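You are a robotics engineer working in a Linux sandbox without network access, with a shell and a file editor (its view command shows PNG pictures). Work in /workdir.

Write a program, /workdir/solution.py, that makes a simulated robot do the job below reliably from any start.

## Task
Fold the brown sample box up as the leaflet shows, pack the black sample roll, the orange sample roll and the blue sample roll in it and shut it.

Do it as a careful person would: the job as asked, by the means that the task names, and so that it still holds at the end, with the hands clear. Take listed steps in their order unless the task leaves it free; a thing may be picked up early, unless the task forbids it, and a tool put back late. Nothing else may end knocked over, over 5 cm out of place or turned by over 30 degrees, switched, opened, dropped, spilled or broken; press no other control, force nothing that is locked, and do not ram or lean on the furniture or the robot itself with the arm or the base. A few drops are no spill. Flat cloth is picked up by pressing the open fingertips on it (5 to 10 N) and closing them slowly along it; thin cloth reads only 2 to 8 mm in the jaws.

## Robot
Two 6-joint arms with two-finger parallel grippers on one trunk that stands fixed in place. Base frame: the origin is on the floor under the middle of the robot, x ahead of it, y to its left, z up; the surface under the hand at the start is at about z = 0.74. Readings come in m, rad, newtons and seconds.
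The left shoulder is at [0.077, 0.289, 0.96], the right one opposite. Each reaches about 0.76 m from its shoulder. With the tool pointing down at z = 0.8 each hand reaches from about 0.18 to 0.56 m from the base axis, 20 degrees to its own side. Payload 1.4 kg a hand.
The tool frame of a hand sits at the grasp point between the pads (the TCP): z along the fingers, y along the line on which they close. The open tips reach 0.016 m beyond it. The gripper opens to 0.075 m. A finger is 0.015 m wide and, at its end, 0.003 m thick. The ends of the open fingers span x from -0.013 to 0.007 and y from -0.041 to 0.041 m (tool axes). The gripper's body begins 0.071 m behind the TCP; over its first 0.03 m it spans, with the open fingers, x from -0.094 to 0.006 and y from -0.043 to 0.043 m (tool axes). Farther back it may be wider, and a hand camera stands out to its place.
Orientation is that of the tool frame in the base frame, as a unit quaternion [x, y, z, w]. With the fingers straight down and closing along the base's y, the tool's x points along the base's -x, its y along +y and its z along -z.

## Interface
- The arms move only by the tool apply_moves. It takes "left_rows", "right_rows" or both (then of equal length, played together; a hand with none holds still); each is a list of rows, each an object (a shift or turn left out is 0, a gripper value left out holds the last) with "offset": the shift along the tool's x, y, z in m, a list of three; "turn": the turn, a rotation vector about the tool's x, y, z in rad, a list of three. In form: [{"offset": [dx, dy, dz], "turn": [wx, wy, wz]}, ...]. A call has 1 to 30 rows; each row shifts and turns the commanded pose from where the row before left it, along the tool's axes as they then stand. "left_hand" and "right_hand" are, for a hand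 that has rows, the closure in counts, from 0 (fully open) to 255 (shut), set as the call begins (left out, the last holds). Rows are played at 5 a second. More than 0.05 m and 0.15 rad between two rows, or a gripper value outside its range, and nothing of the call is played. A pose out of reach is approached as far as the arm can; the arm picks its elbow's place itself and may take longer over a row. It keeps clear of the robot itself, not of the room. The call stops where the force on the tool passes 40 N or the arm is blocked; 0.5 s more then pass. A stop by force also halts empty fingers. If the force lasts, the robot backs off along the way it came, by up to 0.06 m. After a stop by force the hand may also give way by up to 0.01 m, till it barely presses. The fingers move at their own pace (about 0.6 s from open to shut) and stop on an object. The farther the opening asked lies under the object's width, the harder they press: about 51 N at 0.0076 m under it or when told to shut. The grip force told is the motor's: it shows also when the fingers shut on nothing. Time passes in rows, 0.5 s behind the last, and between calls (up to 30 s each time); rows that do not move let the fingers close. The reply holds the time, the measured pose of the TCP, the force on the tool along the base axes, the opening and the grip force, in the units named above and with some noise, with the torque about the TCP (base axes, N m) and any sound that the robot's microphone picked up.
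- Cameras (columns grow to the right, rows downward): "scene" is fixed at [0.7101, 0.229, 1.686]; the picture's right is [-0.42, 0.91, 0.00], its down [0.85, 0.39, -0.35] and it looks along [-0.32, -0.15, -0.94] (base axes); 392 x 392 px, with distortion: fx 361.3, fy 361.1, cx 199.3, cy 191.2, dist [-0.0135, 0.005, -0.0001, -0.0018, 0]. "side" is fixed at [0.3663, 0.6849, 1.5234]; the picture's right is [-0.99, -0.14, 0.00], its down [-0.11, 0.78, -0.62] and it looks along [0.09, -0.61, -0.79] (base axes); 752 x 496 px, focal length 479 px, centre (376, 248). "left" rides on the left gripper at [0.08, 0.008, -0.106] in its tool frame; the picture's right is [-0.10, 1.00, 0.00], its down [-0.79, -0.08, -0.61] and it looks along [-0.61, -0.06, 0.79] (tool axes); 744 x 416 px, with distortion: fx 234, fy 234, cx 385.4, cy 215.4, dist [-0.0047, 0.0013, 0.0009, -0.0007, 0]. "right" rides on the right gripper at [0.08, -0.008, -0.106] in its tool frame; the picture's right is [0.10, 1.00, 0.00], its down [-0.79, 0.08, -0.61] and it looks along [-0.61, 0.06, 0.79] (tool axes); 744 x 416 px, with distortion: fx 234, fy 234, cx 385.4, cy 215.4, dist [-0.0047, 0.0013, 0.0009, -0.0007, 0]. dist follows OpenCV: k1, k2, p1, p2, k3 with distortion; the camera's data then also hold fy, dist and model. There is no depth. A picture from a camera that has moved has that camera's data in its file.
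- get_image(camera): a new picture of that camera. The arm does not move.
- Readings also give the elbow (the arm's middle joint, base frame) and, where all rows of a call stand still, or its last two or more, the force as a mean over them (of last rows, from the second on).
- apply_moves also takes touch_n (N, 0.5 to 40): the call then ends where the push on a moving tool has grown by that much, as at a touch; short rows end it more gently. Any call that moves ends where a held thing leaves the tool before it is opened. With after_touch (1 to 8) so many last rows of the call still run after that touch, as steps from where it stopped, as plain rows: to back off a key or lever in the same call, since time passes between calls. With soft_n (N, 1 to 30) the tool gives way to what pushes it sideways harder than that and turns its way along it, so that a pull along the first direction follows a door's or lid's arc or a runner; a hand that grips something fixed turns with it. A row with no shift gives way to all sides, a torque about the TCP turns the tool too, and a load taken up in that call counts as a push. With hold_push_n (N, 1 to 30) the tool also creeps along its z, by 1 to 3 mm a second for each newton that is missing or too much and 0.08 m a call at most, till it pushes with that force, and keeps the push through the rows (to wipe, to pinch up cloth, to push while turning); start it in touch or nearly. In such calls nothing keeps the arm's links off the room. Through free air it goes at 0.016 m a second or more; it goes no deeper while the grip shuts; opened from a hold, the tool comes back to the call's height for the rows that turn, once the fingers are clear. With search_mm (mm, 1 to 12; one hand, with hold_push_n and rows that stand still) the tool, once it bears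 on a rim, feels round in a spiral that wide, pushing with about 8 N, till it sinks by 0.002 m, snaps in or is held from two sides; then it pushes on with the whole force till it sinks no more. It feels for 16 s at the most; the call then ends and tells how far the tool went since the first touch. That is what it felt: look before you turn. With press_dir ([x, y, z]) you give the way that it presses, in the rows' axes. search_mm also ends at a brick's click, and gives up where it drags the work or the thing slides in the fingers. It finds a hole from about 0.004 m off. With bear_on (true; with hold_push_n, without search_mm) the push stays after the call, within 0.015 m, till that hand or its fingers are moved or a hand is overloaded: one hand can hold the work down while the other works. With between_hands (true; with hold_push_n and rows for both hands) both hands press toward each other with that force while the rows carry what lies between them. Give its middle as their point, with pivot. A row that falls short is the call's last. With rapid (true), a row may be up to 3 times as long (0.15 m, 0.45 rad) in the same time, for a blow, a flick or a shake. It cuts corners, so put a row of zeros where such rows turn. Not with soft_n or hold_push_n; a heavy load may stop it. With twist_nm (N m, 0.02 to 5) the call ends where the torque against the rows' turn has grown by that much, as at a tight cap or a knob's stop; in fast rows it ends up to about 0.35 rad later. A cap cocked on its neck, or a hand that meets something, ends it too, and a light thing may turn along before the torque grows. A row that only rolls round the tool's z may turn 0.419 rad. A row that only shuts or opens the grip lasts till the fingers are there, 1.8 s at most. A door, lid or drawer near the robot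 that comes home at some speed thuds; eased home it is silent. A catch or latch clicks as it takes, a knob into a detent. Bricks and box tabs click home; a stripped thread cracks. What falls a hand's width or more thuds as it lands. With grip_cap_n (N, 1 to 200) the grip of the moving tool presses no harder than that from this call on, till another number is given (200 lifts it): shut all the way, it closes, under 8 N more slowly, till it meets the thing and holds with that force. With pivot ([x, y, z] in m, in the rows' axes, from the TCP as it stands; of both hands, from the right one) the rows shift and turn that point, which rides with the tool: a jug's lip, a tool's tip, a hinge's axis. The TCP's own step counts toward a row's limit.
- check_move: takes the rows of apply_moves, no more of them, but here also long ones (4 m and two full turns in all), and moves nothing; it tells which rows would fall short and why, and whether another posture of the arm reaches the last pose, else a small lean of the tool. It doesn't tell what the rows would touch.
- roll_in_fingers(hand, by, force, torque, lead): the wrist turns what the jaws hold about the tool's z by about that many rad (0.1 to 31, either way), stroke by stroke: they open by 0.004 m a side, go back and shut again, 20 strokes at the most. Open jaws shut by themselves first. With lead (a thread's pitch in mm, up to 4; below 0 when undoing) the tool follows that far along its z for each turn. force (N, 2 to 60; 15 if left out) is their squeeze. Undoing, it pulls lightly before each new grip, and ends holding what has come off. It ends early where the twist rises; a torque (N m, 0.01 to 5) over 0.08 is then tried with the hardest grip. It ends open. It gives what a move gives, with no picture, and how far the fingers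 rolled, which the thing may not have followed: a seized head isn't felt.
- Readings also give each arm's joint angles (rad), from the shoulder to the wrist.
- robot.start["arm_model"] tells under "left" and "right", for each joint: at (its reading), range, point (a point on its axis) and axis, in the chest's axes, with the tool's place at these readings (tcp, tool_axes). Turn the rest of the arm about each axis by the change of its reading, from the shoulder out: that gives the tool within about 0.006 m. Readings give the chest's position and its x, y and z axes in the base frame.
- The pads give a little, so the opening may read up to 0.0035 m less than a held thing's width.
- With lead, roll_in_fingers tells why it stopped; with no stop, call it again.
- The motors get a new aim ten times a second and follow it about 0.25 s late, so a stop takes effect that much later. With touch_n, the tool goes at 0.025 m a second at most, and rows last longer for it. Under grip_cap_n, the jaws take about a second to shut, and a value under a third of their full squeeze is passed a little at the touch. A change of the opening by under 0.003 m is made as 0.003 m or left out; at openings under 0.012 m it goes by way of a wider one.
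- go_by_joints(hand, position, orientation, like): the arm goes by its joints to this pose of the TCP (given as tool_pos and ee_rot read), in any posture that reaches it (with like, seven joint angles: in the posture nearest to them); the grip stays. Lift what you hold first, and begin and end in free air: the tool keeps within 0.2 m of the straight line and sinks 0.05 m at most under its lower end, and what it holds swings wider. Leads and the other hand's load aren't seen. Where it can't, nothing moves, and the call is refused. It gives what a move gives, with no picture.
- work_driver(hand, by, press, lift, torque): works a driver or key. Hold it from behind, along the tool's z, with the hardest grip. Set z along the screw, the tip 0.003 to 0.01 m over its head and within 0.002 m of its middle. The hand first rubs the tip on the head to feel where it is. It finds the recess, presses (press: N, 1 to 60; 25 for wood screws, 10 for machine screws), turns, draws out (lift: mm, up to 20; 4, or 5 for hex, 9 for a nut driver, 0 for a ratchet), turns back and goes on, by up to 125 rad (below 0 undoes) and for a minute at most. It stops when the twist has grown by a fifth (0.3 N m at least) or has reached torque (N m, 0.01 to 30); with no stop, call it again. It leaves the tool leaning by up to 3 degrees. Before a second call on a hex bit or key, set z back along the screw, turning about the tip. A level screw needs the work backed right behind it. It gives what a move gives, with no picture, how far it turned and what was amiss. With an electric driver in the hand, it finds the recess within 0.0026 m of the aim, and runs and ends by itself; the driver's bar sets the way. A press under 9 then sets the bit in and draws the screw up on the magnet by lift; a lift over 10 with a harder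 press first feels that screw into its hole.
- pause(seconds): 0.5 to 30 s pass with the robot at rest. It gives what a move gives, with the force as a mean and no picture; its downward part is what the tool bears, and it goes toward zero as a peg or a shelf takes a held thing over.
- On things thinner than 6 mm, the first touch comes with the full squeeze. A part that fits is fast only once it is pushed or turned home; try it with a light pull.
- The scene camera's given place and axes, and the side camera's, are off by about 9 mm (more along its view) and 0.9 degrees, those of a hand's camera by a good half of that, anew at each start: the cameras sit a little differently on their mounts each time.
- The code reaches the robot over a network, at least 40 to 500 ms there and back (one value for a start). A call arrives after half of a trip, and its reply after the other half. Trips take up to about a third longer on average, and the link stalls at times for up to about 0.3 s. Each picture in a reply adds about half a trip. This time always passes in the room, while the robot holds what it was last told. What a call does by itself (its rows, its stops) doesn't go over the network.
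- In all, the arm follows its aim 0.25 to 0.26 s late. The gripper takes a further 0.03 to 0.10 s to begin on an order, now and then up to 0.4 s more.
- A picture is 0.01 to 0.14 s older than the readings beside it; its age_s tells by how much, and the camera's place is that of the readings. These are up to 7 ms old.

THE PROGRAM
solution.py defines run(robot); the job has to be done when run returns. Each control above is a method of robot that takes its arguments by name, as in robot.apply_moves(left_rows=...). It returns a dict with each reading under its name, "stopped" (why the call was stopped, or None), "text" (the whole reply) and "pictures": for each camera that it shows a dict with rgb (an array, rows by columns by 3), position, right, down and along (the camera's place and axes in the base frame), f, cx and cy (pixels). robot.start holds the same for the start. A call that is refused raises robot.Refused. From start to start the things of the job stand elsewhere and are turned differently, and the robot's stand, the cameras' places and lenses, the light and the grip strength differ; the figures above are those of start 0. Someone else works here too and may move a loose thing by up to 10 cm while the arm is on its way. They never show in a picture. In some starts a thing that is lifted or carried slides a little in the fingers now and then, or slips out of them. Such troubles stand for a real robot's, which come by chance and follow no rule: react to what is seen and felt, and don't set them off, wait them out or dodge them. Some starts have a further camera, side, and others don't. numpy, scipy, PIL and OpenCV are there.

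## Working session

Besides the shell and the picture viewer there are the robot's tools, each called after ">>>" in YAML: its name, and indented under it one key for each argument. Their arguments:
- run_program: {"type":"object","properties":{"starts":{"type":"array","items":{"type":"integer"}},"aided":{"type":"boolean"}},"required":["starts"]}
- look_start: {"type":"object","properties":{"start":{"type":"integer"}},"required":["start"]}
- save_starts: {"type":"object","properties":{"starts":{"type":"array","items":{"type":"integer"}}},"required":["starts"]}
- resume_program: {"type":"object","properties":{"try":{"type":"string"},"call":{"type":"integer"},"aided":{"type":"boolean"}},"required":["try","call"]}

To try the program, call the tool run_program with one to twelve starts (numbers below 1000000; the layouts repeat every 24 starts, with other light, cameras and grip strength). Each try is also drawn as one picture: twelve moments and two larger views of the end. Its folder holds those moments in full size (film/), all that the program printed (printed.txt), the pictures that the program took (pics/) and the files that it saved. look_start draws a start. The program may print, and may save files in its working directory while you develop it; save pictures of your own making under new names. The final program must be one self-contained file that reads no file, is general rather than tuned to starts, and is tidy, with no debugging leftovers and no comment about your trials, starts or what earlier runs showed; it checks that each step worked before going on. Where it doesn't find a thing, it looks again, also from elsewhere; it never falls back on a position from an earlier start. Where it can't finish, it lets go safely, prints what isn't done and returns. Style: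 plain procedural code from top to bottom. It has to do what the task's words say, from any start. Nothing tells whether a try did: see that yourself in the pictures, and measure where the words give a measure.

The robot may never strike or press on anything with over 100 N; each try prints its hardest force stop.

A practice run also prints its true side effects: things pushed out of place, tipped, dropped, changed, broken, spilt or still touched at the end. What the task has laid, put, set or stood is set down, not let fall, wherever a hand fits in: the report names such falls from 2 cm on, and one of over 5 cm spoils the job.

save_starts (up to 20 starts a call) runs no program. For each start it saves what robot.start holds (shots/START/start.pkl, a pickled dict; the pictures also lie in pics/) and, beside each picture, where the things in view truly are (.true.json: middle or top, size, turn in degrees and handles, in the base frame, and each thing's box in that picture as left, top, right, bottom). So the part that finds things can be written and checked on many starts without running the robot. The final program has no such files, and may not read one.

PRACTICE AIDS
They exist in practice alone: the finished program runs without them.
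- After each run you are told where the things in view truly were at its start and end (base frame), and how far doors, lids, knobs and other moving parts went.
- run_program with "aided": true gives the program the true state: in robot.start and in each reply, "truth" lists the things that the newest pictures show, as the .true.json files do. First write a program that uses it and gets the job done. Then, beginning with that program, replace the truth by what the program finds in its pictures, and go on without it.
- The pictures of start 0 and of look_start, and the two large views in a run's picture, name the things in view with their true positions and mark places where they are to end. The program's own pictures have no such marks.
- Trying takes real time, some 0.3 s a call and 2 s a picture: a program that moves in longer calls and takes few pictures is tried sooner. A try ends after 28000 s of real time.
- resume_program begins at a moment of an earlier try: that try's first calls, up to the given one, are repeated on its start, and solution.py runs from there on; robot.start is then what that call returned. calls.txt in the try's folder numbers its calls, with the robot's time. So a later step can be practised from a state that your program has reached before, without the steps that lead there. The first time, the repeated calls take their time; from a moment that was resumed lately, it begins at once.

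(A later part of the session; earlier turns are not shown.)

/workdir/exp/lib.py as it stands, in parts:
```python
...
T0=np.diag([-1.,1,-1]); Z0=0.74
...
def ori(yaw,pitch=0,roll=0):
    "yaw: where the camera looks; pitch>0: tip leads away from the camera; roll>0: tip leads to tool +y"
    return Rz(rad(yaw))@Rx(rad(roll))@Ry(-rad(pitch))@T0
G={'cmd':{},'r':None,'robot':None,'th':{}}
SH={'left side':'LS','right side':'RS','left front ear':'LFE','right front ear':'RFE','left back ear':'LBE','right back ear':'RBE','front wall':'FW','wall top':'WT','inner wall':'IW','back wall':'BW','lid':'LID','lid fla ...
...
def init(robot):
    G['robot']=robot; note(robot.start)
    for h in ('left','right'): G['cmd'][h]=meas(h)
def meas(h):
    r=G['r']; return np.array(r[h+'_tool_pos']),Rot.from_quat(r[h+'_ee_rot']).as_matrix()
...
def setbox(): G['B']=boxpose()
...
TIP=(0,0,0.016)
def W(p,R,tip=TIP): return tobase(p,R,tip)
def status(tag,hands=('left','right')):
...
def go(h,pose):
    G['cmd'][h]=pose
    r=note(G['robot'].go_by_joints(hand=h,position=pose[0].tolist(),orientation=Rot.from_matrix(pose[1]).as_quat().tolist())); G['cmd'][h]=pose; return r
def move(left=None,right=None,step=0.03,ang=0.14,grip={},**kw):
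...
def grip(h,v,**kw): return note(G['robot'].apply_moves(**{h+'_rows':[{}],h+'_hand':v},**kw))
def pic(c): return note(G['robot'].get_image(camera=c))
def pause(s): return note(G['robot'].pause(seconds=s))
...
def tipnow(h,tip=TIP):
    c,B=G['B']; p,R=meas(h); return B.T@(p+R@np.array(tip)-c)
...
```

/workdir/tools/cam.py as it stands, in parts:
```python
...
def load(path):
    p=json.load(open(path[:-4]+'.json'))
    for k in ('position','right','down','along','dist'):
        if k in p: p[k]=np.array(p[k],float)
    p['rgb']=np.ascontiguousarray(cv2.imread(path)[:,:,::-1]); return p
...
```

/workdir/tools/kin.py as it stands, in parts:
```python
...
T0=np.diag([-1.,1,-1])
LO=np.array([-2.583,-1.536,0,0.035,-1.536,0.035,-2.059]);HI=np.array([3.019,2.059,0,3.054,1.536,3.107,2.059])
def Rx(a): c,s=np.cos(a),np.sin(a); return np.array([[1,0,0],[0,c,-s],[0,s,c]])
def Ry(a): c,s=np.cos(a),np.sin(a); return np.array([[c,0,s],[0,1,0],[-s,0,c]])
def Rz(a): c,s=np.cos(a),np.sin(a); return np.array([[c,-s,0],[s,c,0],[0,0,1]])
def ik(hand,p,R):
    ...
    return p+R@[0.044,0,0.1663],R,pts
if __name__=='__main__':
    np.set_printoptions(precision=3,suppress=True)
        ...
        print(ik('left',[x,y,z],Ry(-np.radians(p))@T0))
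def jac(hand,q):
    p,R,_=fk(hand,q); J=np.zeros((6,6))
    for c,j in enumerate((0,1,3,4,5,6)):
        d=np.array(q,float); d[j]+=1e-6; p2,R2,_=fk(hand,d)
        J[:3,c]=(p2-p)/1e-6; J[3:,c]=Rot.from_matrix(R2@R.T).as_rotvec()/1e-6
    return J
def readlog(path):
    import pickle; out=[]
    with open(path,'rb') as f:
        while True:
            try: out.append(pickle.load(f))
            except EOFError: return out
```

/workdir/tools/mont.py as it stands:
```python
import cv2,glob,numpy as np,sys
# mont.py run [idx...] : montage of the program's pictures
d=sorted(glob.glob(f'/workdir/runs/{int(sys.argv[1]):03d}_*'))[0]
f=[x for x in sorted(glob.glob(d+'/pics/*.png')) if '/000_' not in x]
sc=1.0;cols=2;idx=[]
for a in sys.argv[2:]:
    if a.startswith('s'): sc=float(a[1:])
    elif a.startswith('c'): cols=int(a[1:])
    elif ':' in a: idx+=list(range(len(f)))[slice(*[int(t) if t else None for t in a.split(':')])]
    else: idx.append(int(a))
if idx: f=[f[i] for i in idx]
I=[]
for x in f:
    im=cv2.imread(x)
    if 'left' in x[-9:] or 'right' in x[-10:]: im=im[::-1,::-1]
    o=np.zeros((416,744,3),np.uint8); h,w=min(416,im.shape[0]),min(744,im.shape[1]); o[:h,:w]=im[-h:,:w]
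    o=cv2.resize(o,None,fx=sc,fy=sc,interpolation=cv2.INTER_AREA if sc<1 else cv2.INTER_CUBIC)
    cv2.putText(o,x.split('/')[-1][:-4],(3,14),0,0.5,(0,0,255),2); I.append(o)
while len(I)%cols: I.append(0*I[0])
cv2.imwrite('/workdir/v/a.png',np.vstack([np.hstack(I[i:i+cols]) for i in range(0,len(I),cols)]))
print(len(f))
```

View /workdir/start0/pics/000_side.png

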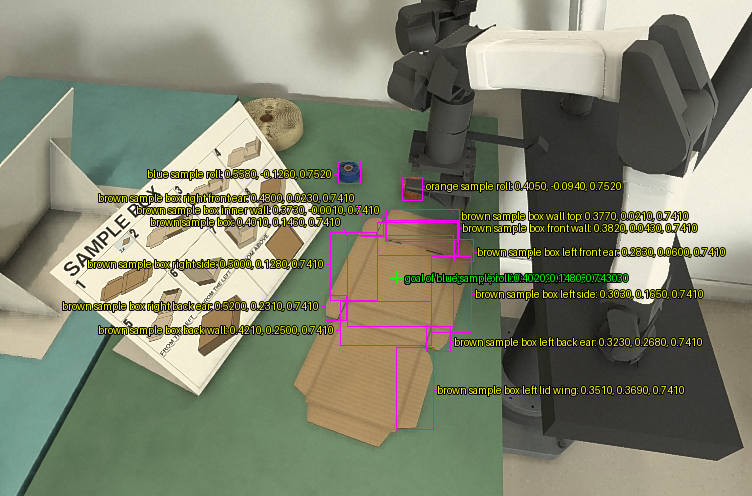

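```bash
cd /workdir; ls runs/018_start14 runs/018_start14/film; cat runs/018_start14/printed.txt; cat shots/14/pics/000_scene.true.json | head -c 5000; ls v
```

```text
runs/018_start14:
calls.txt
film
film.png
log.pkl
pics
printed.txt
solution.py

runs/018_start14/film:
00_0s.png
01_6s.png
02_6s.png
03_11s.png
04_18s.png
05_23s.png
06_23s.png
07_28s.png
08_34s.png
09_46s.png
10_46s.png
11_47s.png
hold       t16 R[-3,-17,5] e[9,7,45] F[-2,-4,18]  box[1,0,1],-1,0
under      t21 L[-106,56,-21] e[-15,6,-8] F[-5,1,0] LS-4 box[6,4,2],-3,0
u-0.08     t23 L[-102,60,-18] e[-21,10,-17] F[-2,1,-3] LS1 box[9,5,1],-4,0
u-0.075    t24 L[-98,64,-8] e[-22,14,-17] F[-2,1,-5] LS6 box[12,6,1],-5,0
u-0.07     t26 L[-96,66,-2] e[-25,15,-21] F[-2,1,-5] LS8 box[14,7,1],-6,0
u-0.065    t27 L[-94,69,7] e[-27,18,-22] F[-3,1,-7] LS8 box[17,8,1],-8,0
u-0.06     t28 L[-68,52,34] e[-7,2,-6] F[0,-1,1] LS1 box[19,8,1],-9,0
u-0.07     t30 L[-71,50,32] e[-1,0,1] F[-1,0,2] LS1 box[19,8,1],-9,0
u-0.055    t32 L[-55,50,31] e[-1,0,1] F[-5,0,-1] LS1 box[19,8,1],-9,0
u-0.04     t33 L[-46,50,30] e[-6,0,0] F[-4,1,2] LS1 box[19,8,1],-9,0
u-0.025    t34 L[-43,50,30] e[-18,1,0] F[-5,3,7] LS1 box[20,8,1],-9,0
u-0.01     t35 L[-37,48,30] e[-26,-2,0] F[-13,4,9] LS1 box[25,5,1],-10,0
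wait       t46 LS1 box[26,5,1],-10,0
{"time_s": 0.0, "things": [{"name": "brown sample box", "centre": [0.496, 0.073, 0.741], "size": [0.163, 0.173, 0.003], "yaw": 6.0, "tilt": 0, "foot_top_z": [0.74, 0.743], "box": [182, 181, 256, 253]}, {"name": "black sample roll", "centre": [0.59, -0.169, 0.752], "size": [0.052, 0.051, 0.025], "yaw": 157.0, "tilt": 0, "foot_top_z": [0.74, 0.765], "box": [239, 138, 255, 154]}, {"name": "brown sample box inside", "top": [0.496, 0.075, 0.743], "size": [0.136, 0.136], "yaw": 6.0}, {"name": "orange sample roll", "centre": [0.405, -0.171, 0.752], "size": [0.052, 0.051, 0.025], "yaw": -105.0, "tilt": 0, "foot_top_z": [0.74, 0.765], "box": [281, 173, 299, 187]}, {"name": "blue sample roll", "centre": [0.697, -0.119, 0.752], "size": [0.052, 0.051, 0.025], "yaw": -163.0, "tilt": 0, "foot_top_z": [0.74, 0.765], "box": [207, 128, 222, 144]}, {"name": "brown sample box left back ear", "centre": [0.385, 0.167, 0.741], "handles": [[0.392, 0.184, 0.741]], "moves": "turns", "axis": [1.0, 0.1, 0.0], "pivot": [0.387, 0.146, 0.741], "now": 0.0, "shut_open": [90.0, 0.0], "box": [216, 253, 234, 270]}, {"name": "brown sample box left side", "centre": [0.396, 0.063, 0.741], "moves": "turns", "axis": [-0.1, 1.0, 0.0], "pivot": [0.415, 0.065, 0.741], "now": 0.0, "shut_open": [90.0, 0.0], "box": [224, 211, 264, 261]}, {"name": "brown sample box left front ear", "centre": [0.406, -0.043, 0.741], "handles": [[0.416, -0.06, 0.741]], "moves": "turns", "axis": [-1.0, -0.1, 0.0], "pivot": [0.403, -0.02, 0.741], "now": 0.0, "shut_open": [90.0, 0.0], "box": [256, 200, 270, 217]}, {"name": "brown sample box left lid wing", "centre": [0.384, 0.272, 0.741], "handles": [[0.376, 0.279, 0.741]], "moves": "turns", "axis": [-0.1, 1.0, 0.0], "pivot": [0.399, 0.271, 0.741], "now":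 0.0, "shut_open": [90.0, 0.0], "box": [183, 264, 216, 308]}, {"name": "brown sample box inner wall", "centre": [0.511, -0.077, 0.741], "handles": [[0.512, -0.087, 0.741]], "moves": "turns", "axis": [-1.0, -0.1, 0.0], "pivot": [0.509, -0.058, 0.741], "now": 0.0, "shut_open": [90.0, 0.0], "box": [224, 164, 269, 199]}, {"name": "brown sample box wall top", "centre": [0.508, -0.055, 0.741], "moves": "turns", "axis": [-1.0, -0.1, 0.0], "pivot": [0.508, -0.051, 0.741], "now": 0.0, "shut_open": [90.0, 0.0], "box": [223, 171, 263, 200]}, {"name": "brown sample box back wall", "centre": [0.485, 0.178, 0.741], "moves": "turns", "axis": [1.0, 0.1, 0.0], "pivot": [0.487, 0.159, 0.741], "now": -0.0, "shut_open": [90.0, 0.0], "box": [174, 221, 224, 263]}, {"name": "brown sample box front wall", "centre": [0.506, -0.032, 0.741], "moves": "turns", "axis": [-1.0, -0.1, 0.0], "pivot": [0.504, -0.013, 0.741], "now": -0.0, "shut_open": [90.0, 0.0], "box": [215, 172, 263, 210]}, {"name": "brown sample box lid", "centre": [0.475, 0.278, 0.741], "moves": "turns", "axis": [1.0, 0.1, 0.0], "pivot": [0.483, 0.197, 0.741], "now": 0.0, "shut_open": [90.0, 0.0], "box": [141, 231, 215, 307]}, {"name": "brown sample box lid flap", "centre": [0.466, 0.374, 0.741], "handles": [[0.465, 0.381, 0.741]], "moves": "turns", "axis": [1.0, 0.1, 0.0], "pivot": [0.467, 0.359, 0.741], "now": 0.0, "shut_open": [90.0, 0.0], "box": [138, 275, 179, 312]}, {"name": "brown sample box right back ear", "centre": [0.585, 0.187, 0.741], "handles": [[0.579, 0.203, 0.741]], "moves": "turns", "axis": [1.0, 0.1, 0.0], "pivot": [0.588, 0.166, 0.741], "now": 0.0, "shut_open": [90.0, 0.0], "box": [167, 214, 182, 231]}]}a.png
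b.png
scenes0.png
scenes1.png
```

View /workdir/runs/018_start14/film.png

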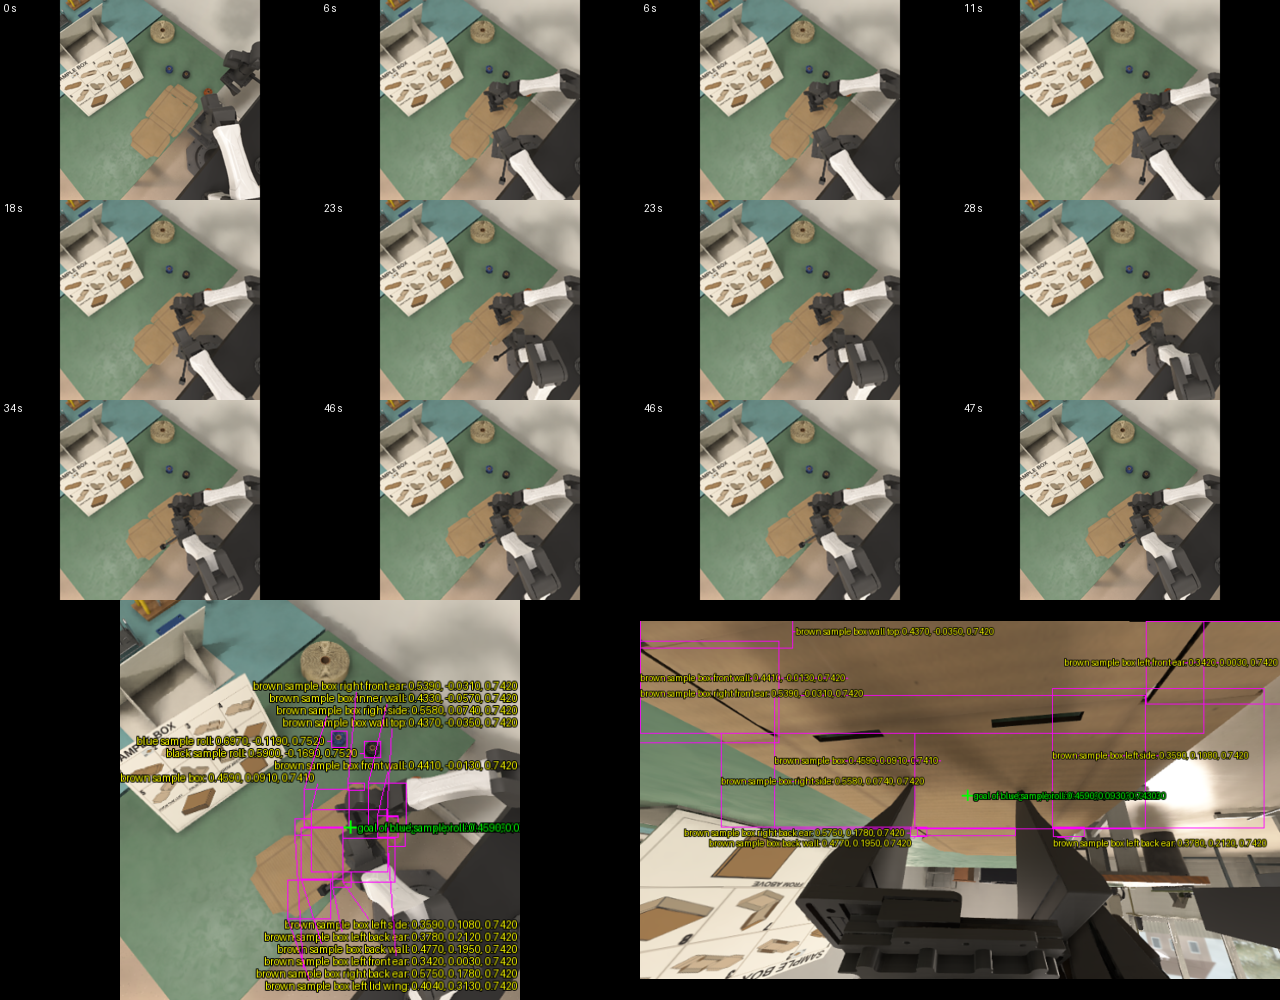

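```bash
cd /workdir; ls runs/004_start3/pics runs/003_start3/pics; ls pics; python -c "
import json
t=json.load(open('shots/3/pics/000_side.true.json')) if __import__('os').path.exists('shots/3/pics/000_side.true.json') else None
for x in t['things']: print(x)
"
```

```text
runs/003_start3/pics:
000_left.json
000_left.png
000_right.json
000_right.png
000_scene.json
000_scene.png
000_side.json
000_side.png

runs/004_start3/pics:
000_left.json
000_left.png
000_right.json
000_right.png
000_scene.json
000_scene.png
000_side.json
000_side.png
002_left.json
002_left.png
010_left.json
010_left.png
012_left.json
012_left.png
{'name': 'brown sample box', 'centre': [0.458, 0.199, 0.741], 'size': [0.163, 0.173, 0.003], 'yaw': 0.0, 'tilt': 0, 'foot_top_z': [0.74, 0.743], 'box': [322, 261, 392, 307]}
{'name': 'black sample roll', 'centre': [0.396, -0.215, 0.752], 'size': [0.052, 0.051, 0.025], 'yaw': 131.0, 'tilt': 0, 'foot_top_z': [0.74, 0.765], 'box': [418, 214, 431, 227]}
{'name': 'brown sample box inside', 'top': [0.458, 0.201, 0.743], 'size': [0.136, 0.136], 'yaw': 0.0}
{'name': 'orange sample roll', 'centre': [0.485, -0.204, 0.752], 'size': [0.052, 0.051, 0.025], 'yaw': -138.0, 'tilt': 0, 'foot_top_z': [0.74, 0.765], 'box': [401, 209, 408, 222]}
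{'name': 'blue sample roll', 'centre': [0.638, -0.142, 0.752], 'size': [0.052, 0.051, 0.025], 'yaw': -141.0, 'tilt': 0, 'foot_top_z': [0.74, 0.765], 'box': [348, 207, 362, 220]}
{'name': 'brown sample box left side', 'centre': [0.357, 0.2, 0.741], 'moves': 'turns', 'axis': [0.01, 1.0, 0.0], 'pivot': [0.377, 0.2, 0.741], 'now': 0.0, 'shut_open': [90.0, 0.0], 'box': [369, 276, 402, 310]}
{'name': 'brown sample box left front ear', 'centre': [0.357, 0.093, 0.741], 'handles': [[0.365, 0.075, 0.741]], 'moves': 'turns', 'axis': [-1.0, 0.01, 0.0], 'pivot': [0.356, 0.117, 0.741], 'now': 0.0, 'shut_open': [90.0, 0.0], 'box': [393, 268, 405, 279]}
{'name': 'brown sample box left back ear', 'centre': [0.358, 0.305, 0.741], 'handles': [[0.366, 0.32, 0.741]], 'moves': 'turns', 'axis': [1.0, -0.01, 0.0], 'pivot': [0.357, 0.283, 0.741], 'now': 0.0, 'shut_open': [90.0, 0.0], 'box': [363, 306, 379, 318]}
{'name': 'brown sample box front wall', 'centre': [0.458, 0.093, 0.741], 'moves': 'turns', 'axis': [-1.0, 0.01, 0.0], 'pivot': [0.458, 0.113, 0.741], 'now': -0.0, 'shut_open': [90.0, 0.0], 'box': [348, 255, 397, 275]}
{'name': 'brown sample box back wall', 'centre': [0.459, 0.305, 0.741], 'moves': 'turns', 'axis': [1.0, -0.01, 0.0], 'pivot': [0.459, 0.286, 0.741], 'now': -0.0, 'shut_open': [90.0, 0.0], 'box': [316, 292, 368, 315]}
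{'name': 'brown sample box wall top', 'centre': [0.457, 0.071, 0.741], 'moves': 'turns', 'axis': [-1.0, 0.01, 0.0], 'pivot': [0.458, 0.075, 0.741], 'now': 0.0, 'shut_open': [90.0, 0.0], 'box': [354, 254, 397, 268]}
{'name': 'brown sample box inner wall', 'centre': [0.457, 0.049, 0.741], 'handles': [[0.457, 0.038, 0.741]], 'moves': 'turns', 'axis': [-1.0, 0.01, 0.0], 'pivot': [0.457, 0.068, 0.741], 'now': 0.0, 'shut_open': [90.0, 0.0], 'box': [355, 249, 400, 267]}
{'name': 'brown sample box right side', 'centre': [0.559, 0.199, 0.741], 'moves': 'turns', 'axis': [-0.01, -1.0, 0.0], 'pivot': [0.54, 0.199, 0.741], 'now': 0.0, 'shut_open': [90.0, 0.0], 'box': [312, 259, 347, 291]}
{'name': 'brown sample box left lid wing', 'centre': [0.368, 0.409, 0.741], 'handles': [[0.36, 0.417, 0.741]], 'moves': 'turns', 'axis': [0.01, 1.0, 0.0], 'pivot': [0.382, 0.406, 0.741], 'now': 0.0, 'shut_open': [90.0, 0.0], 'box': [338, 315, 365, 348]}
{'name': 'brown sample box right front ear', 'centre': [0.558, 0.092, 0.741], 'handles': [[0.554, 0.075, 0.741]], 'moves': 'turns', 'axis': [-1.0, 0.01, 0.0], 'pivot': [0.559, 0.115, 0.741], 'now': 0.0, 'shut_open': [90.0, 0.0], 'box': [338, 252, 353, 262]}
{'name': 'brown sample box right back ear', 'centre': [0.559, 0.304, 0.741], 'handles': [[0.555, 0.319, 0.741]], 'moves': 'turns', 'axis': [1.0, -0.01, 0.0], 'pivot': [0.56, 0.282, 0.741], 'now': 0.0, 'shut_open': [90.0, 0.0], 'box': [308, 288, 322, 299]}
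```

```bash
cd /workdir
python - <<'E'
s=open('exp/lib.py').read()
k=open('tools/kin.py').read()
add='''
LO=np.array([-2.583,-1.536,0,0.035,-1.536,0.035,-2.059]);HI=np.array([3.019,2.059,0,3.054,1.536,3.107,2.059])
'''+k[k.index('def ik('):k.index("if __name__")]+k[k.index('def jac('):k.index('def readlog')]+'''
KJ=np.array([80,80,80,10,10,10.]); JI=[0,1,3,4,5,6]
def loaded(h,pose,F,at=TIP,M=(0,0,0)):
    "command that makes the tool, standing at pose, push with F (box axes) at tool point at"
    p,R=pose; B=G['B'][1]; F=B@np.array(F,float); q=ik(h,p,R)[0]; J=jac(h,q)
    d=J@((J.T@np.r_[F,np.cross(R@np.array(at),F)+B@np.array(M,float)])/KJ)
    return p+d[:3],Rot.from_rotvec(d[3:]).as_matrix()@R
def force(h,at=TIP):
    "push of the tool from the joints' lag"
    q=ik(h,*meas(h))[0]; qc=ik(h,*G['cmd'][h])[0]
    w=np.linalg.solve(jac(h,q).T,KJ*(qc-q)[JI]); B=G['B'][1]
    return B.T@w[:3]
def ang(k):
    return [t['now'] for n,t in G['th'].items() if SH.get(n)==k][0]
'''
open('exp/lib.py','w').write(s+add)
E
cat > exp/e3.py <<'E'
def run(robot):
    init(robot); setbox(); h='left'
    for r0 in (-2,-5,1):
        setbox()
        grip(h,17,grip_cap_n=200)
        w=0.070; tip=(0,-w/2,0.016); R=ori(-90,0,r0)
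        go(h,W((0.062,0,0.05),R,tip)); pic(h)
        move(left=W((0.062,0,0.010),R,tip)); status('over',[h])
        move(left=loaded(h,W((0.062,0,0.008),R,tip),(0,0,-15),(0,-0.015,0.016)),step=0.005); status('press',[h]); pic(h)
        r=move(left=[G['cmd'][h]]*8,grip={h:255},grip_cap_n=8); w=r['left_opening']; status('sq%.1f'%(w*1000),[h]); pic(h)
        tip=(0,-w/2,0.016); p0=tipnow(h,tip); p0[2]=0.008
        for a in (4,8,12,16,22,30,40,50):
            tip=(0,-w/2,0.016)
            r=move(left=loaded(h,W(p0,ori(-90,0,r0+a),tip),(0,0,-15),tip),ang=0.05); w=r['left_opening']; status('a%d w%.1f'%(a,w*1000),[h])
            if a in (8,30,50): pic(h)
            if w<0.02: break
        p,R=meas(h); move(left=(p+[0,0,0.01],R),grip={h:0}); move(left=(p+[0,0,0.06],R)); status('up',[]); pic(h)
        if ang('RS')>10: break
E
cat exp/lib.py exp/e3.py > solution.py; python tools/dry.py 16
```

```text
dry ok 66 calls
```

>>> run_program:
  starts: [16]
  aided: true

```text
start 16: the program ran to its end; ended at 60 s after 45 calls; force stops 0; side effects: none; picture: runs/019_start16/film.png
truly, at the start (base frame, m): brown sample box middle [0.401, 0.112, 0.741], turned 2.0 degrees; black sample roll middle [0.259, -0.205, 0.752], turned -180.0 degrees; brown sample box inside top [0.401, 0.114, 0.743], turned 2.0 degrees; orange sample roll middle [0.545, -0.114, 0.752], turned 149.0 degrees; blue sample roll middle [0.496, -0.197, 0.752], turned -14.0 degrees; brown sample box left side middle [0.301, 0.109, 0.741], turned to 0.0 degrees (shut 90.0, open 0.0); brown sample box left front ear middle [0.305, 0.003, 0.741], turned to 0.0 degrees (shut 90.0, open 0.0); brown sample box left back ear middle [0.298, 0.214, 0.741], turned to 0.0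 degrees (shut 90.0, open 0.0); brown sample box front wall middle [0.405, 0.007, 0.741], turned to -0.0 degrees (shut 90.0, open 0.0); brown sample box inner wall middle [0.406, -0.038, 0.741], turned to 0.0 degrees (shut 90.0, open 0.0); brown sample box wall top middle [0.406, -0.016, 0.741], turned to 0.0 degrees (shut 90.0, open 0.0); brown sample box back wall middle [0.398, 0.218, 0.741], turned to -0.0 degrees (shut 90.0, open 0.0); brown sample box right side middle [0.502, 0.116, 0.741], turned to 0.0 degrees (shut 90.0, open 0.0); brown sample box right front ear middle [0.505, 0.009, 0.741], turned to 0.0 degrees (shut 90.0, open 0.0); brown sample box left lid wing middle [0.303, 0.318, 0.741], turned to 0.0 degrees (shut 90.0, open 0.0); brown sample box right back ear middle [0.498, 0.221, 0.741], turned to 0.0 degrees (shut 90.0, open 0.0)
truly, at the end (base frame, m): brown sample box middle [0.385, 0.117, 0.742], turned -1.0 degrees; black sample roll middle [0.259, -0.205, 0.752], turned -180.0 degrees; brown sample box inside top [0.385, 0.119, 0.743], turned -1.0 degrees; orange sample roll middle [0.545, -0.114, 0.752], turned 149.0 degrees; blue sample roll middle [0.496, -0.197, 0.752], turned -14.0 degrees; brown sample box right side middle [0.485, 0.116, 0.742], turned to 0.4 degrees (shut 90.0, open 0.0); brown sample box right back ear middle [0.486, 0.221, 0.742], turned to 0.1 degrees (shut 90.0, open 0.0); brown sample box right front ear middle [0.484, 0.009, 0.742], turned to 0.1 degrees (shut 90.0, open 0.0); brown sample box back wall middle [0.386, 0.223, 0.742], turned to 0.0 degrees (shut 90.0, open 0.0); brown sample box front wall middle [0.384, 0.011, 0.742], turned to 0.0 degrees (shut 90.0, open 0.0); brown sample box wall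 top middle [0.383, -0.011, 0.742], turned to -0.0 degrees (shut 90.0, open 0.0); brown sample box left side middle [0.284, 0.118, 0.742], turned to 0.0 degrees (shut 90.0, open 0.0); brown sample box inner wall middle [0.383, -0.033, 0.742], turned to -0.0 degrees (shut 90.0, open 0.0); brown sample box right lid wing middle [0.478, 0.325, 0.742], turned to 0.0 degrees (shut 90.0, open 0.0); brown sample box left back ear middle [0.285, 0.223, 0.742], turned to 0.0 degrees (shut 90.0, open 0.0); brown sample box lid middle [0.387, 0.323, 0.742], turned to -0.0 degrees (shut 90.0, open 0.0)
truly, parts that move: brown sample box left side turns from 90 (shut) to 0 (open) degrees: 0 at the start, 0 to 0 on the way, 0 at the end; brown sample box left front ear turns from 90 (shut) to 0 (open) degrees: 0 at the start, 0 to 0 on the way, 0 at the end; brown sample box left back ear turns from 90 (shut) to 0 (open) degrees: 0 at the start, 0 to 0 on the way, 0 at the end; brown sample box front wall turns from 90 (shut) to 0 (open) degrees: -0 at the start, -0 to -0 on the way, 0 at the end; brown sample box inner wall turns from 90 (shut) to 0 (open) degrees: 0 at the start, 0 to 0 on the way, -0 at the end; brown sample box wall top turns from 90 (shut) to 0 (open) degrees: 0 at the start, 0 to 0 on the way, -0 at the end; brown sample box back wall turns from 90 (shut) to 0 (open) degrees: -0 at the start, -0 to -0 on the way, 0 at the end; brown sample box right side turns from 90 (shut) to 0 (open) degrees: 0 at the start, 0 to 7 on the way, 0.4 at the end
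over       t4 L[98,0,12] e[1,0,3] F[-6,2,1]  box[0,0,1],2,0
press      t6 L[96,0,0] e[13,0,42] F[-4,2,12]  box[0,0,1],2,0
sq39.7     t14 L[101,-1,-1] e[18,-1,41] F[-1,1,14]  box[4,0,1],2,0
a4 w39.7   t15 L[100,-2,1] e[19,-3,41] F[4,-2,13] RS3 box[4,0,1],2,0
a8 w39.7   t16 L[100,-2,2] e[25,-5,42] F[4,-2,13] RS7 box[4,0,1],2,0
a12 w21.5  t18 L[93,-1,3] e[25,-6,42] F[1,-2,11]  box[5,0,2],2,0
a16 w0.0   t19 L[85,0,2] e[34,-9,44] F[-1,1,11]  box[8,0,1],3,0
up         t21  box[-8,3,2],0,0
over       t25 L[98,0,10] e[1,0,3] F[-4,1,1]  box[0,0,2],0,0
press      t27 L[98,-2,1] e[11,0,44] F[-4,0,14]  box[0,0,2],0,0
sq26.4     t35 L[107,-3,-1] e[19,-1,42] F[2,-1,12]  box[3,0,1],0,0
a4 w26.4   t36 L[106,-5,0] e[17,-2,42] F[5,-2,13]  box[3,0,2],0,0
a8 w17.4   t37 L[105,-3,1] e[23,-2,42] F[5,-3,12]  box[3,0,1],1,0
up         t39  box[-4,1,2],0,0
over       t43 L[98,0,15] e[1,0,5] F[-5,3,2]  box[0,0,2],0,0
press      t46 L[93,-1,-1] e[16,-2,37] F[2,0,13]  box[0,0,1],0,0
sq54.8     t53 L[91,0,-1] e[14,-1,37] F[2,-1,14]  box[2,-1,1],0,0
a4 w54.8   t54 L[91,-2,3] e[20,-3,37] F[5,-2,12] RS7 box[2,-1,1],0,0
a8 w41.2   t56 L[86,0,4] e[22,-4,37] F[-3,1,13]  box[3,-1,1],0,0
a12 w4.1   t58 L[73,0,2] e[24,-7,36] F[-4,1,14]  box[7,-1,1],1,0
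up         t60  box[-4,1,2],-1,0
```

```bash
cd /workdir; python tools/mont.py 19 0 1 2 3 10 11 12 13 s0.8
```

```text
8
```

View /workdir/v/a.png

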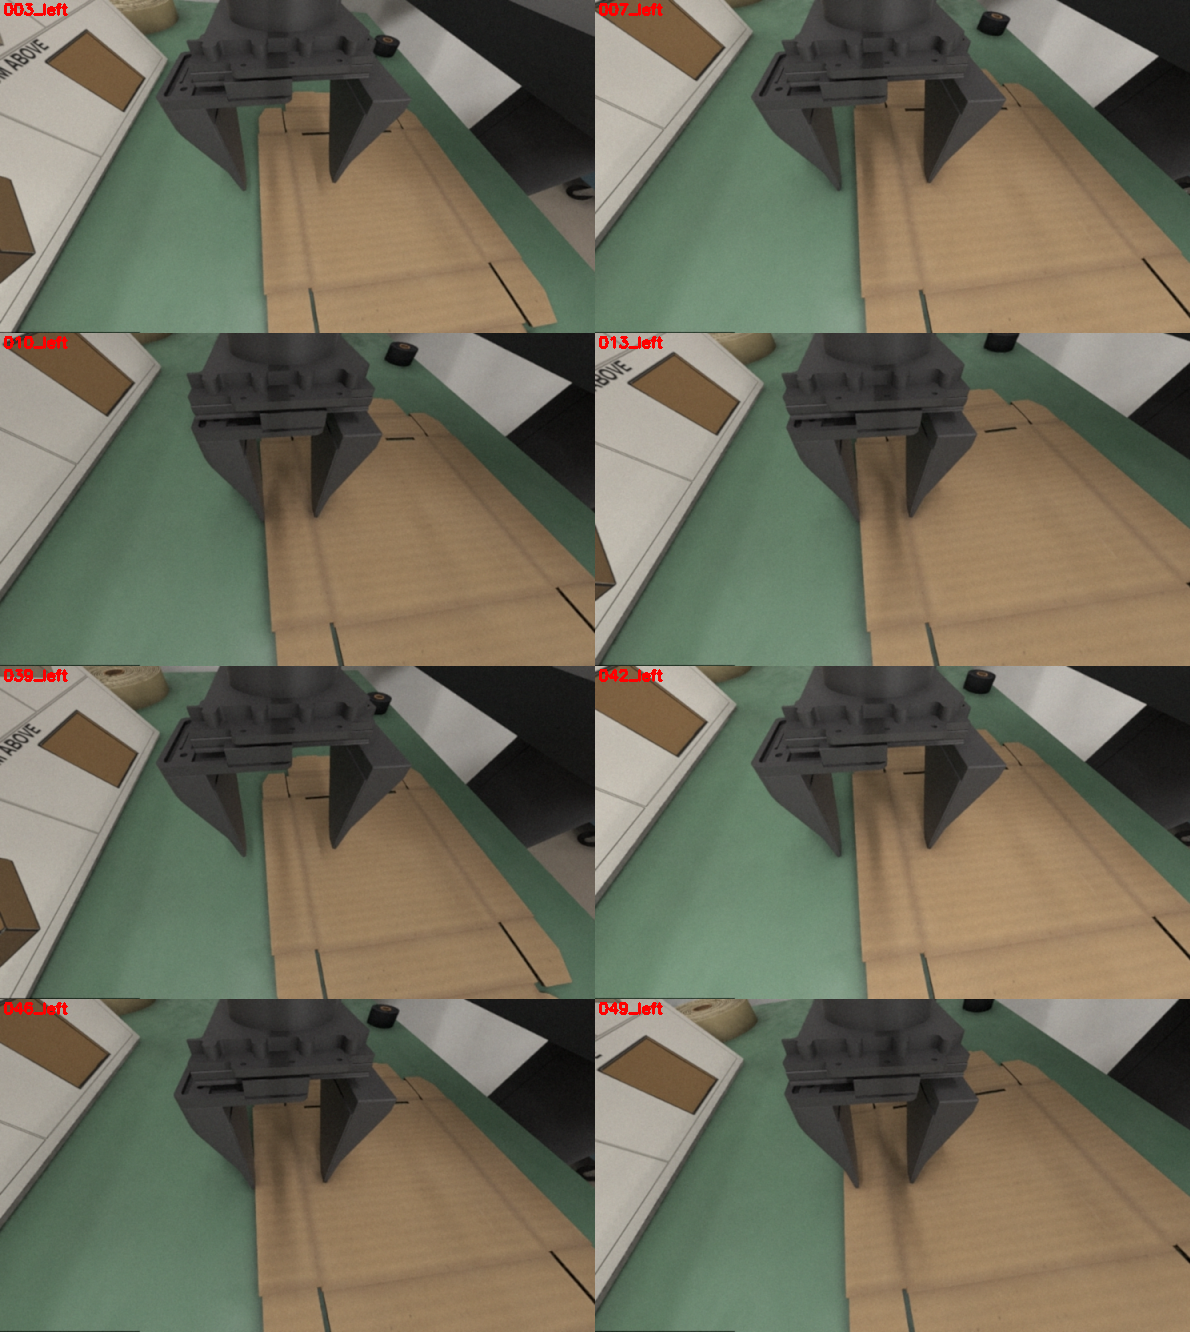

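```bash
cd /workdir; cat > exp/e3.py <<'E'
def run(robot):
    init(robot); setbox(); h='left'
    for r0,P,S in ((-1,26,12),(-1,26,17),(-1,30,22)):
        setbox()
        grip(h,0,grip_cap_n=200)
        w=0.075; tip=(0,-w/2,0.016); R=ori(-90,0,r0)
        go(h,W((0.052,0,0.05),R,tip)); pic(h)
        move(left=W((0.052,0,0.010),R,tip)); status('over',[h])
        move(left=loaded(h,W((0.052,0,0.004),R,tip),(0,0,-P),(0,-0.02,0.016)),step=0.005); status('press',[h])
        r=move(left=[G['cmd'][h]]*5,grip={h:255},grip_cap_n=S); w=r['left_opening']; status('sq%.1f %.0f'%(w*1000,r['left_grasp_force']),[h]); pic(h)
        tip=(0,-w/2,0.016); p0=tipnow(h,tip); p0[2]=0.004
        for a in (4,8,12,16,22,30,40,50):
            tip=(0,-w/2,0.016)
            r=move(left=loaded(h,W(p0,ori(-90,0,r0+a),tip),(0,0,-P),tip),ang=0.05); w=r['left_opening']; status('a%d w%.1f'%(a,w*1000),[h])
            if a in (16,30,50): pic(h)
            if w<0.03: break
        p,R=meas(h); move(left=(p+[0,0,0.01],R),grip={h:0}); move(left=(p+[0,0,0.06],R)); status('up',[]); pic(h)
        if ang('RS')>10: break
E
cat exp/lib.py exp/e3.py > solution.py; python tools/dry.py 16
```

```text
dry ok 63 calls
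```

>>> run_program:
  starts: [16]
  aided: true

```text
start 16: the program ran to its end; ended at 69 s after 47 calls; force stops 0; side effects: none; picture: runs/020_start16/film.png
truly, at the start (base frame, m): brown sample box middle [0.401, 0.112, 0.741], turned 2.0 degrees; black sample roll middle [0.259, -0.205, 0.752], turned -180.0 degrees; brown sample box inside top [0.401, 0.114, 0.743], turned 2.0 degrees; orange sample roll middle [0.545, -0.114, 0.752], turned 149.0 degrees; blue sample roll middle [0.496, -0.197, 0.752], turned -14.0 degrees; brown sample box left side middle [0.301, 0.109, 0.741], turned to 0.0 degrees (shut 90.0, open 0.0); brown sample box left front ear middle [0.305, 0.003, 0.741], turned to 0.0 degrees (shut 90.0, open 0.0); brown sample box left back ear middle [0.298, 0.214, 0.741], turned to 0.0 degrees (shut 90.0, open 0.0); brown sample box front wall middle [0.405, 0.007, 0.741], turned to -0.0 degrees (shut 90.0, open 0.0); brown sample box inner wall middle [0.406, -0.038, 0.741], turned to 0.0 degrees (shut 90.0, open 0.0); brown sample box wall top middle [0.406, -0.016, 0.741], turned to 0.0 degrees (shut 90.0, open 0.0); brown sample box back wall middle [0.398, 0.218, 0.741], turned to -0.0 degrees (shut 90.0, open 0.0); brown sample box right side middle [0.502, 0.116, 0.741], turned to 0.0 degrees (shut 90.0, open 0.0); brown sample box right front ear middle [0.505, 0.009, 0.741], turned to 0.0 degrees (shut 90.0, open 0.0); brown sample box left lid wing middle [0.303, 0.318, 0.741], turned to 0.0 degrees (shut 90.0, open 0.0); brown sample box right back ear middle [0.498, 0.221, 0.741], turned to 0.0 degrees (shut 90.0, open 0.0)
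truly, at the end (base frame, m): brown sample box middle [0.395, 0.116, 0.742], turned 0.0 degrees; black sample roll middle [0.259, -0.205, 0.752], turned -180.0 degrees; brown sample box inside top [0.395, 0.118, 0.743], turned 0.0 degrees; orange sample roll middle [0.545, -0.114, 0.752], turned 149.0 degrees; blue sample roll middle [0.496, -0.197, 0.752], turned -14.0 degrees; brown sample box right side middle [0.495, 0.116, 0.742], turned to 0.1 degrees (shut 90.0, open 0.0); brown sample box right back ear middle [0.495, 0.221, 0.742], turned to 0.1 degrees (shut 90.0, open 0.0); brown sample box right front ear middle [0.495, 0.01, 0.742], turned to 0.1 degrees (shut 90.0, open 0.0); brown sample box back wall middle [0.394, 0.222, 0.741], turned to -0.0 degrees (shut 90.0, open 0.0); brown sample box front wall middle [0.395, 0.01, 0.742], turned to 0.1 degrees (shut 90.0, open 0.0); brown sample box wall top middle [0.395, -0.012, 0.742], turned to -0.0 degrees (shut 90.0, open 0.0); brown sample box left side middle [0.294, 0.116, 0.742], turned to 0.0 degrees (shut 90.0, open 0.0); brown sample box inner wall middle [0.395, -0.034, 0.742], turned to -0.0 degrees (shut 90.0, open 0.0); brown sample box left back ear middle [0.294, 0.221, 0.742], turned to 0.1 degrees (shut 90.0, open 0.0); brown sample box right lid wing middle [0.485, 0.325, 0.742], turned to 0.0 degrees (shut 90.0, open 0.0); brown sample box left front ear middle [0.295, 0.009, 0.742], turned to 0.0 degrees (shut 90.0, open 0.0)
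truly, parts that move: brown sample box left side turns from 90 (shut) to 0 (open) degrees: 0 at the start, 0 to 0 on the way, 0 at the end; brown sample box left front ear turns from 90 (shut) to 0 (open) degrees: 0 at the start, 0 to 0 on the way, 0 at the end; brown sample box left back ear turns from 90 (shut) to 0 (open) degrees: 0 at the start, 0 to 0.1 on the way, 0.1 at the end; brown sample box front wall turns from 90 (shut) to 0 (open) degrees: -0 at the start, -0 to 0.1 on the way, 0.1 at the end; brown sample box inner wall turns from 90 (shut) to 0 (open) degrees: 0 at the start, 0 to 0 on the way, -0 at the end; brown sample box wall top turns from 90 (shut) to 0 (open) degrees: 0 at the start, 0 to 0 on the way, -0 at the end; brown sample box back wall turns from 90 (shut) to 0 (open) degrees: -0 at the start, -0 to -0 on the way, -0 at the end; brown sample box right side turns from 90 (shut) to 0 (open) degrees: 0 at the start, 0 to 13.5 on the way, 0.1 at the end
over       t4 L[90,-1,12] e[0,-1,2] F[-1,-1,0]  box[0,0,1],2,0
press      t8 L[88,-2,-3] e[23,-3,75] F[-8,3,23]  box[0,0,1],2,0
sq58.6 9   t14 L[92,-2,-4] e[27,-3,74] F[0,-1,23]  box[5,0,1],2,0
a4 w58.6   t16 L[91,-3,-2] e[29,-5,73] F[3,-1,24] RS4 box[5,0,1],2,0
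a8 w58.3   t16 L[88,-3,-1] e[37,-8,73] F[3,-2,24] RS9 box[5,0,1],2,0
a12 w50.8  t17 L[87,-4,2] e[46,-13,75] F[-1,1,25]  box[5,0,1],2,0
a16 w37.7  t18 L[79,-3,1] e[54,-17,77] F[1,-2,27]  box[5,0,1],2,0
a22 w17.1  t19 L[68,-1,-4] e[65,-22,78] F[-3,0,29]  box[7,0,1],2,0
up         t22  box[-4,2,2],1,0
over       t25 L[92,-1,12] e[2,-1,2] F[-5,2,1]  box[0,0,2],1,0
press      t30 L[88,-3,-3] e[24,-3,74] F[-8,3,24]  box[0,0,2],1,0
sq58.3 15  t36 L[93,-3,-4] e[28,-3,73] F[2,-1,24]  box[6,0,1],2,0
a4 w58.3   t38 L[92,-4,-3] e[29,-3,71] F[4,-2,23] RS4 box[6,0,1],2,0
a8 w58.0   t38 L[90,-5,-1] e[38,-8,72] F[3,-1,25] RS10 box[6,0,1],2,0
a12 w45.8  t40 L[84,-4,0] e[43,-11,73] F[2,-2,25]  box[6,0,1],2,0
a16 w29.6  t41 L[76,-4,0] e[54,-16,76] F[1,-2,28]  box[7,0,1],2,0
up         t43  box[3,1,2],1,0
over       t47 L[92,-3,12] e[2,-3,3] F[4,0,0]  box[0,0,2],1,0
press      t52 L[88,-3,-4] e[27,-4,86] F[-8,1,27]  box[0,0,2],1,0
sq53.4 18  t58 L[95,-3,-5] e[34,-3,85] F[-1,0,28]  box[6,0,1],2,0
a4 w53.4   t60 L[94,-4,-4] e[36,-4,85] F[0,-1,29] RS3 box[6,0,1],2,0
a8 w53.1   t61 L[91,-5,-3] e[46,-9,86] F[1,0,29] RS9 box[6,0,1],2,0
a12 w52.8  t62 L[91,-5,-1] e[58,-13,88] F[1,0,29] RS14 box[6,0,1],2,0
a16 w32.8  t64 L[80,-2,-4] e[59,-15,87] F[1,-3,30]  box[6,0,1],2,0
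STOPPED stopped in row 2 (left hand): the arm was blocked (hand on something outsid
a22 w0.0   t66 L[73,1,5] e[0,0,0] F[-4,2,11]  box[8,0,1],2,0 STOP stopped in row 2 (left hand): the arm was blocked (hand on something outside); the command
up         t68  box[-5,1,2],0,0
```

```bash
cd /workdir; cat > exp/e3.py <<'E'
def run(robot):
    init(robot); setbox(); h='left'; r0,P,S=-1,26,20
    grip(h,0,grip_cap_n=200)
    w=0.075; tip=(0,-w/2,0.016); R=ori(-90,0,r0)
    go(h,W((0.052,0,0.05),R,tip)); pic(h)
    move(left=W((0.052,0,0.010),R,tip)); status('over',[h])
    move(left=loaded(h,W((0.052,0,0.004),R,tip),(0,0,-P),(0,-0.02,0.016)),step=0.005); status('press',[h])
    for k,A in enumerate((6,10,14,18,24,32,40,50)):
        r=move(left=[G['cmd'][h]]*5,grip={h:255},grip_cap_n=S); w=r['left_opening']; status('sq%.1f %.0f'%(w*1000,r['left_grasp_force']),[h])
        tip=(0,-w/2,0.016)
        if k==0: p0=tipnow(h,tip); p0[2]=0.004
        r=move(left=loaded(h,W(p0,ori(-90,0,r0+A),tip),(0,0,-P),tip),ang=0.14); w=r['left_opening']; print('a%d w%.1f'%(A,w*1000),ang('RS'),r['left_moment'])
        if k==0:
            for j in range(3): pause(2); print(ang('RS'))
        if w<0.035: break
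        r=move(left=[G['cmd'][h]]*2,grip={h:int(255*(1-(w+0.008)/0.075))}); print('open',r['left_opening'],ang('RS'),r['left_moment']); pause(2); print(ang('RS'))
        move(left=loaded(h,W(p0,ori(-90,0,r0),tip),(0,0,-P),(0,-0.02,0.016)),ang=0.14); print('back',ang('RS'))
        pic(h)
E
cat exp/lib.py exp/e3.py > solution.py; python tools/dry.py 16
```

```text
dry ok 56 calls
```

>>> run_program:
  starts: [16]
  aided: true

```text
start 16: the program ran to its end; ended at 50 s after 22 calls; force stops 0; side effects: sample box is still touched; picture: runs/021_start16/film.png
truly, at the start (base frame, m): brown sample box middle [0.401, 0.112, 0.741], turned 2.0 degrees; black sample roll middle [0.259, -0.205, 0.752], turned -180.0 degrees; brown sample box inside top [0.401, 0.114, 0.743], turned 2.0 degrees; orange sample roll middle [0.545, -0.114, 0.752], turned 149.0 degrees; blue sample roll middle [0.496, -0.197, 0.752], turned -14.0 degrees; brown sample box left side middle [0.301, 0.109, 0.741], turned to 0.0 degrees (shut 90.0, open 0.0); brown sample box left front ear middle [0.305, 0.003, 0.741], turned to 0.0 degrees (shut 90.0, open 0.0); brown sample box left back ear middle [0.298, 0.214, 0.741], turned to 0.0 degrees (shut 90.0, open 0.0); brown sample box front wall middle [0.405, 0.007, 0.741], turned to -0.0 degrees (shut 90.0, open 0.0); brown sample box inner wall middle [0.406, -0.038, 0.741], turned to 0.0 degrees (shut 90.0, open 0.0); brown sample box wall top middle [0.406, -0.016, 0.741], turned to 0.0 degrees (shut 90.0, open 0.0); brown sample box back wall middle [0.398, 0.218, 0.741], turned to -0.0 degrees (shut 90.0, open 0.0); brown sample box right side middle [0.502, 0.116, 0.741], turned to 0.0 degrees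 (shut 90.0, open 0.0); brown sample box right front ear middle [0.505, 0.009, 0.741], turned to 0.0 degrees (shut 90.0, open 0.0); brown sample box left lid wing middle [0.303, 0.318, 0.741], turned to 0.0 degrees (shut 90.0, open 0.0); brown sample box right back ear middle [0.498, 0.221, 0.741], turned to 0.0 degrees (shut 90.0, open 0.0)
truly, at the end (base frame, m): brown sample box middle [0.41, 0.112, 0.741], turned 2.0 degrees; black sample roll middle [0.259, -0.205, 0.752], turned -180.0 degrees; brown sample box inside top [0.409, 0.114, 0.743], turned 2.0 degrees; orange sample roll middle [0.545, -0.114, 0.752], turned 149.0 degrees; blue sample roll middle [0.496, -0.197, 0.752], turned -14.0 degrees; brown sample box right side middle [0.51, 0.116, 0.742], turned to 0.0 degrees (shut 90.0, open 0.0); brown sample box right back ear middle [0.506, 0.221, 0.742], turned to 0.0 degrees (shut 90.0, open 0.0); brown sample box right front ear middle [0.514, 0.009, 0.742], turned to 0.0 degrees (shut 90.0, open 0.0); brown sample box back wall middle [0.405, 0.218, 0.742], turned to 0.0 degrees (shut 90.0, open 0.0); brown sample box front wall middle [0.414, 0.006, 0.742], turned to 0.1 degrees (shut 90.0, open 0.0); brown sample box wall top middle [0.415, -0.016, 0.742], turned to -0.0 degrees (shut 90.0, open 0.0); brown sample box inner wall middle [0.415, -0.038, 0.742], turned to -0.0 degrees (shut 90.0, open 0.0); brown sample box left side middle [0.309, 0.108, 0.742], turned to 0.0 degrees (shut 90.0, open 0.0); brown sample box right lid wing middle [0.493, 0.324, 0.742], turned to 0.0 degrees (shut 90.0, open 0.0); brown sample box left back ear middle [0.305, 0.213, 0.742], turned to 0.0 degrees (shut 90.0, open 0.0); brown sample box left front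 ear middle [0.313, 0.001, 0.742], turned to 0.0 degrees (shut 90.0, open 0.0)
truly, parts that move: brown sample box left side turns from 90 (shut) to 0 (open) degrees: 0 at the start, 0 to 0 on the way, 0 at the end; brown sample box left front ear turns from 90 (shut) to 0 (open) degrees: 0 at the start, 0 to 0 on the way, 0 at the end; brown sample box left back ear turns from 90 (shut) to 0 (open) degrees: 0 at the start, 0 to 0 on the way, 0 at the end; brown sample box front wall turns from 90 (shut) to 0 (open) degrees: -0 at the start, -0 to 0.1 on the way, 0.1 at the end; brown sample box inner wall turns from 90 (shut) to 0 (open) degrees: 0 at the start, 0 to 0 on the way, -0 at the end; brown sample box wall top turns from 90 (shut) to 0 (open) degrees: 0 at the start, 0 to 0 on the way, -0 at the end; brown sample box back wall turns from 90 (shut) to 0 (open) degrees: -0 at the start, -0 to -0 on the way, 0 at the end; brown sample box right side turns from 90 (shut) to 0 (open) degrees: 0 at the start, 0 to 13.6 on the way, 0 at the end
over       t4 L[90,-1,12] e[0,-1,2] F[-1,-1,0]  box[0,0,1],2,0
press      t8 L[88,-2,-3] e[23,-3,75] F[-8,3,23]  box[0,0,1],2,0
sq55.1 16  t14 L[93,-2,-3] e[28,-3,75] F[1,0,22]  box[5,0,1],2,0
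a6 w54.8 6.3 [-0.03, 0.87, 0.1]
6.3
6.3
6.3
open 0.0626 0.5 [-0.04, 0.88, 0.04]
0.5
back 0.5
sq52.8 16  t35 L[97,-2,-4] e[29,-1,76] F[-2,1,23]  box[7,0,1],2,0
a10 w52.2 13.6 [-0.02, 0.86, 0.06]
open 0.0597 0.1 [0.01, 0.81, 0.03]
0.1
back 0.1
sq52.5 16  t48 L[97,-3,-4] e[30,-2,75] F[0,0,23]  box[8,0,1],2,0
a14 w32.8 0.0 [0.04, 0.43, -0.01]
```

```bash
cd /workdir; cat > exp/e3.py <<'E'
def run(robot):
    init(robot); setbox(); h='left'; r0,P,S=1,20,12
    grip(h,0,grip_cap_n=200)
    w=0.075; tip=(0,w/2,0.016); R=ori(0,0,r0); u=-0.097
    go('right',(np.array([0.3,-0.3,0.95]),T0))
    go(h,W((u,-0.066,0.05),R,tip)); pic(h)
    move(left=W((u,-0.066,0.010),R,tip)); status('over',[h])
    move(left=loaded(h,W((u,-0.066,0.004),R,tip),(0,0,-P),(0,0.02,0.016)),step=0.005); status('press',[h]); pic(h)
    for k,A in enumerate((10,18,25,32,40,48,55)):
        r=move(left=[G['cmd'][h]]*5,grip={h:255},grip_cap_n=S); w=r['left_opening']; status('sq%.1f %.0f'%(w*1000,r['left_grasp_force']),[h])
        tip=(0,w/2,0.016)
        if k==0: p0=tipnow(h,tip); p0[2]=0.004
        r=move(left=loaded(h,W(p0,ori(0,0,r0-A),tip),(0,0,-P),tip),ang=0.1); w=r['left_opening']; print('a%d w%.1f'%(A,w*1000),ang('LFE'),ang('LS'))
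        if k in (0,3): pic(h)
        if w<0.025: break
        r=move(left=[G['cmd'][h]]*2,grip={h:0}); print('open',r['left_opening'],ang('LFE')); pause(2); print(ang('LFE'))
        move(left=loaded(h,W(p0,ori(0,0,r0),tip),(0,0,-P),(0,0.02,0.016)),ang=0.14); print('back',ang('LFE'))
    pic(h)
E
cat exp/lib.py exp/e3.py > solution.py; python tools/dry.py 16
```

```text
dry ok 45 calls
```

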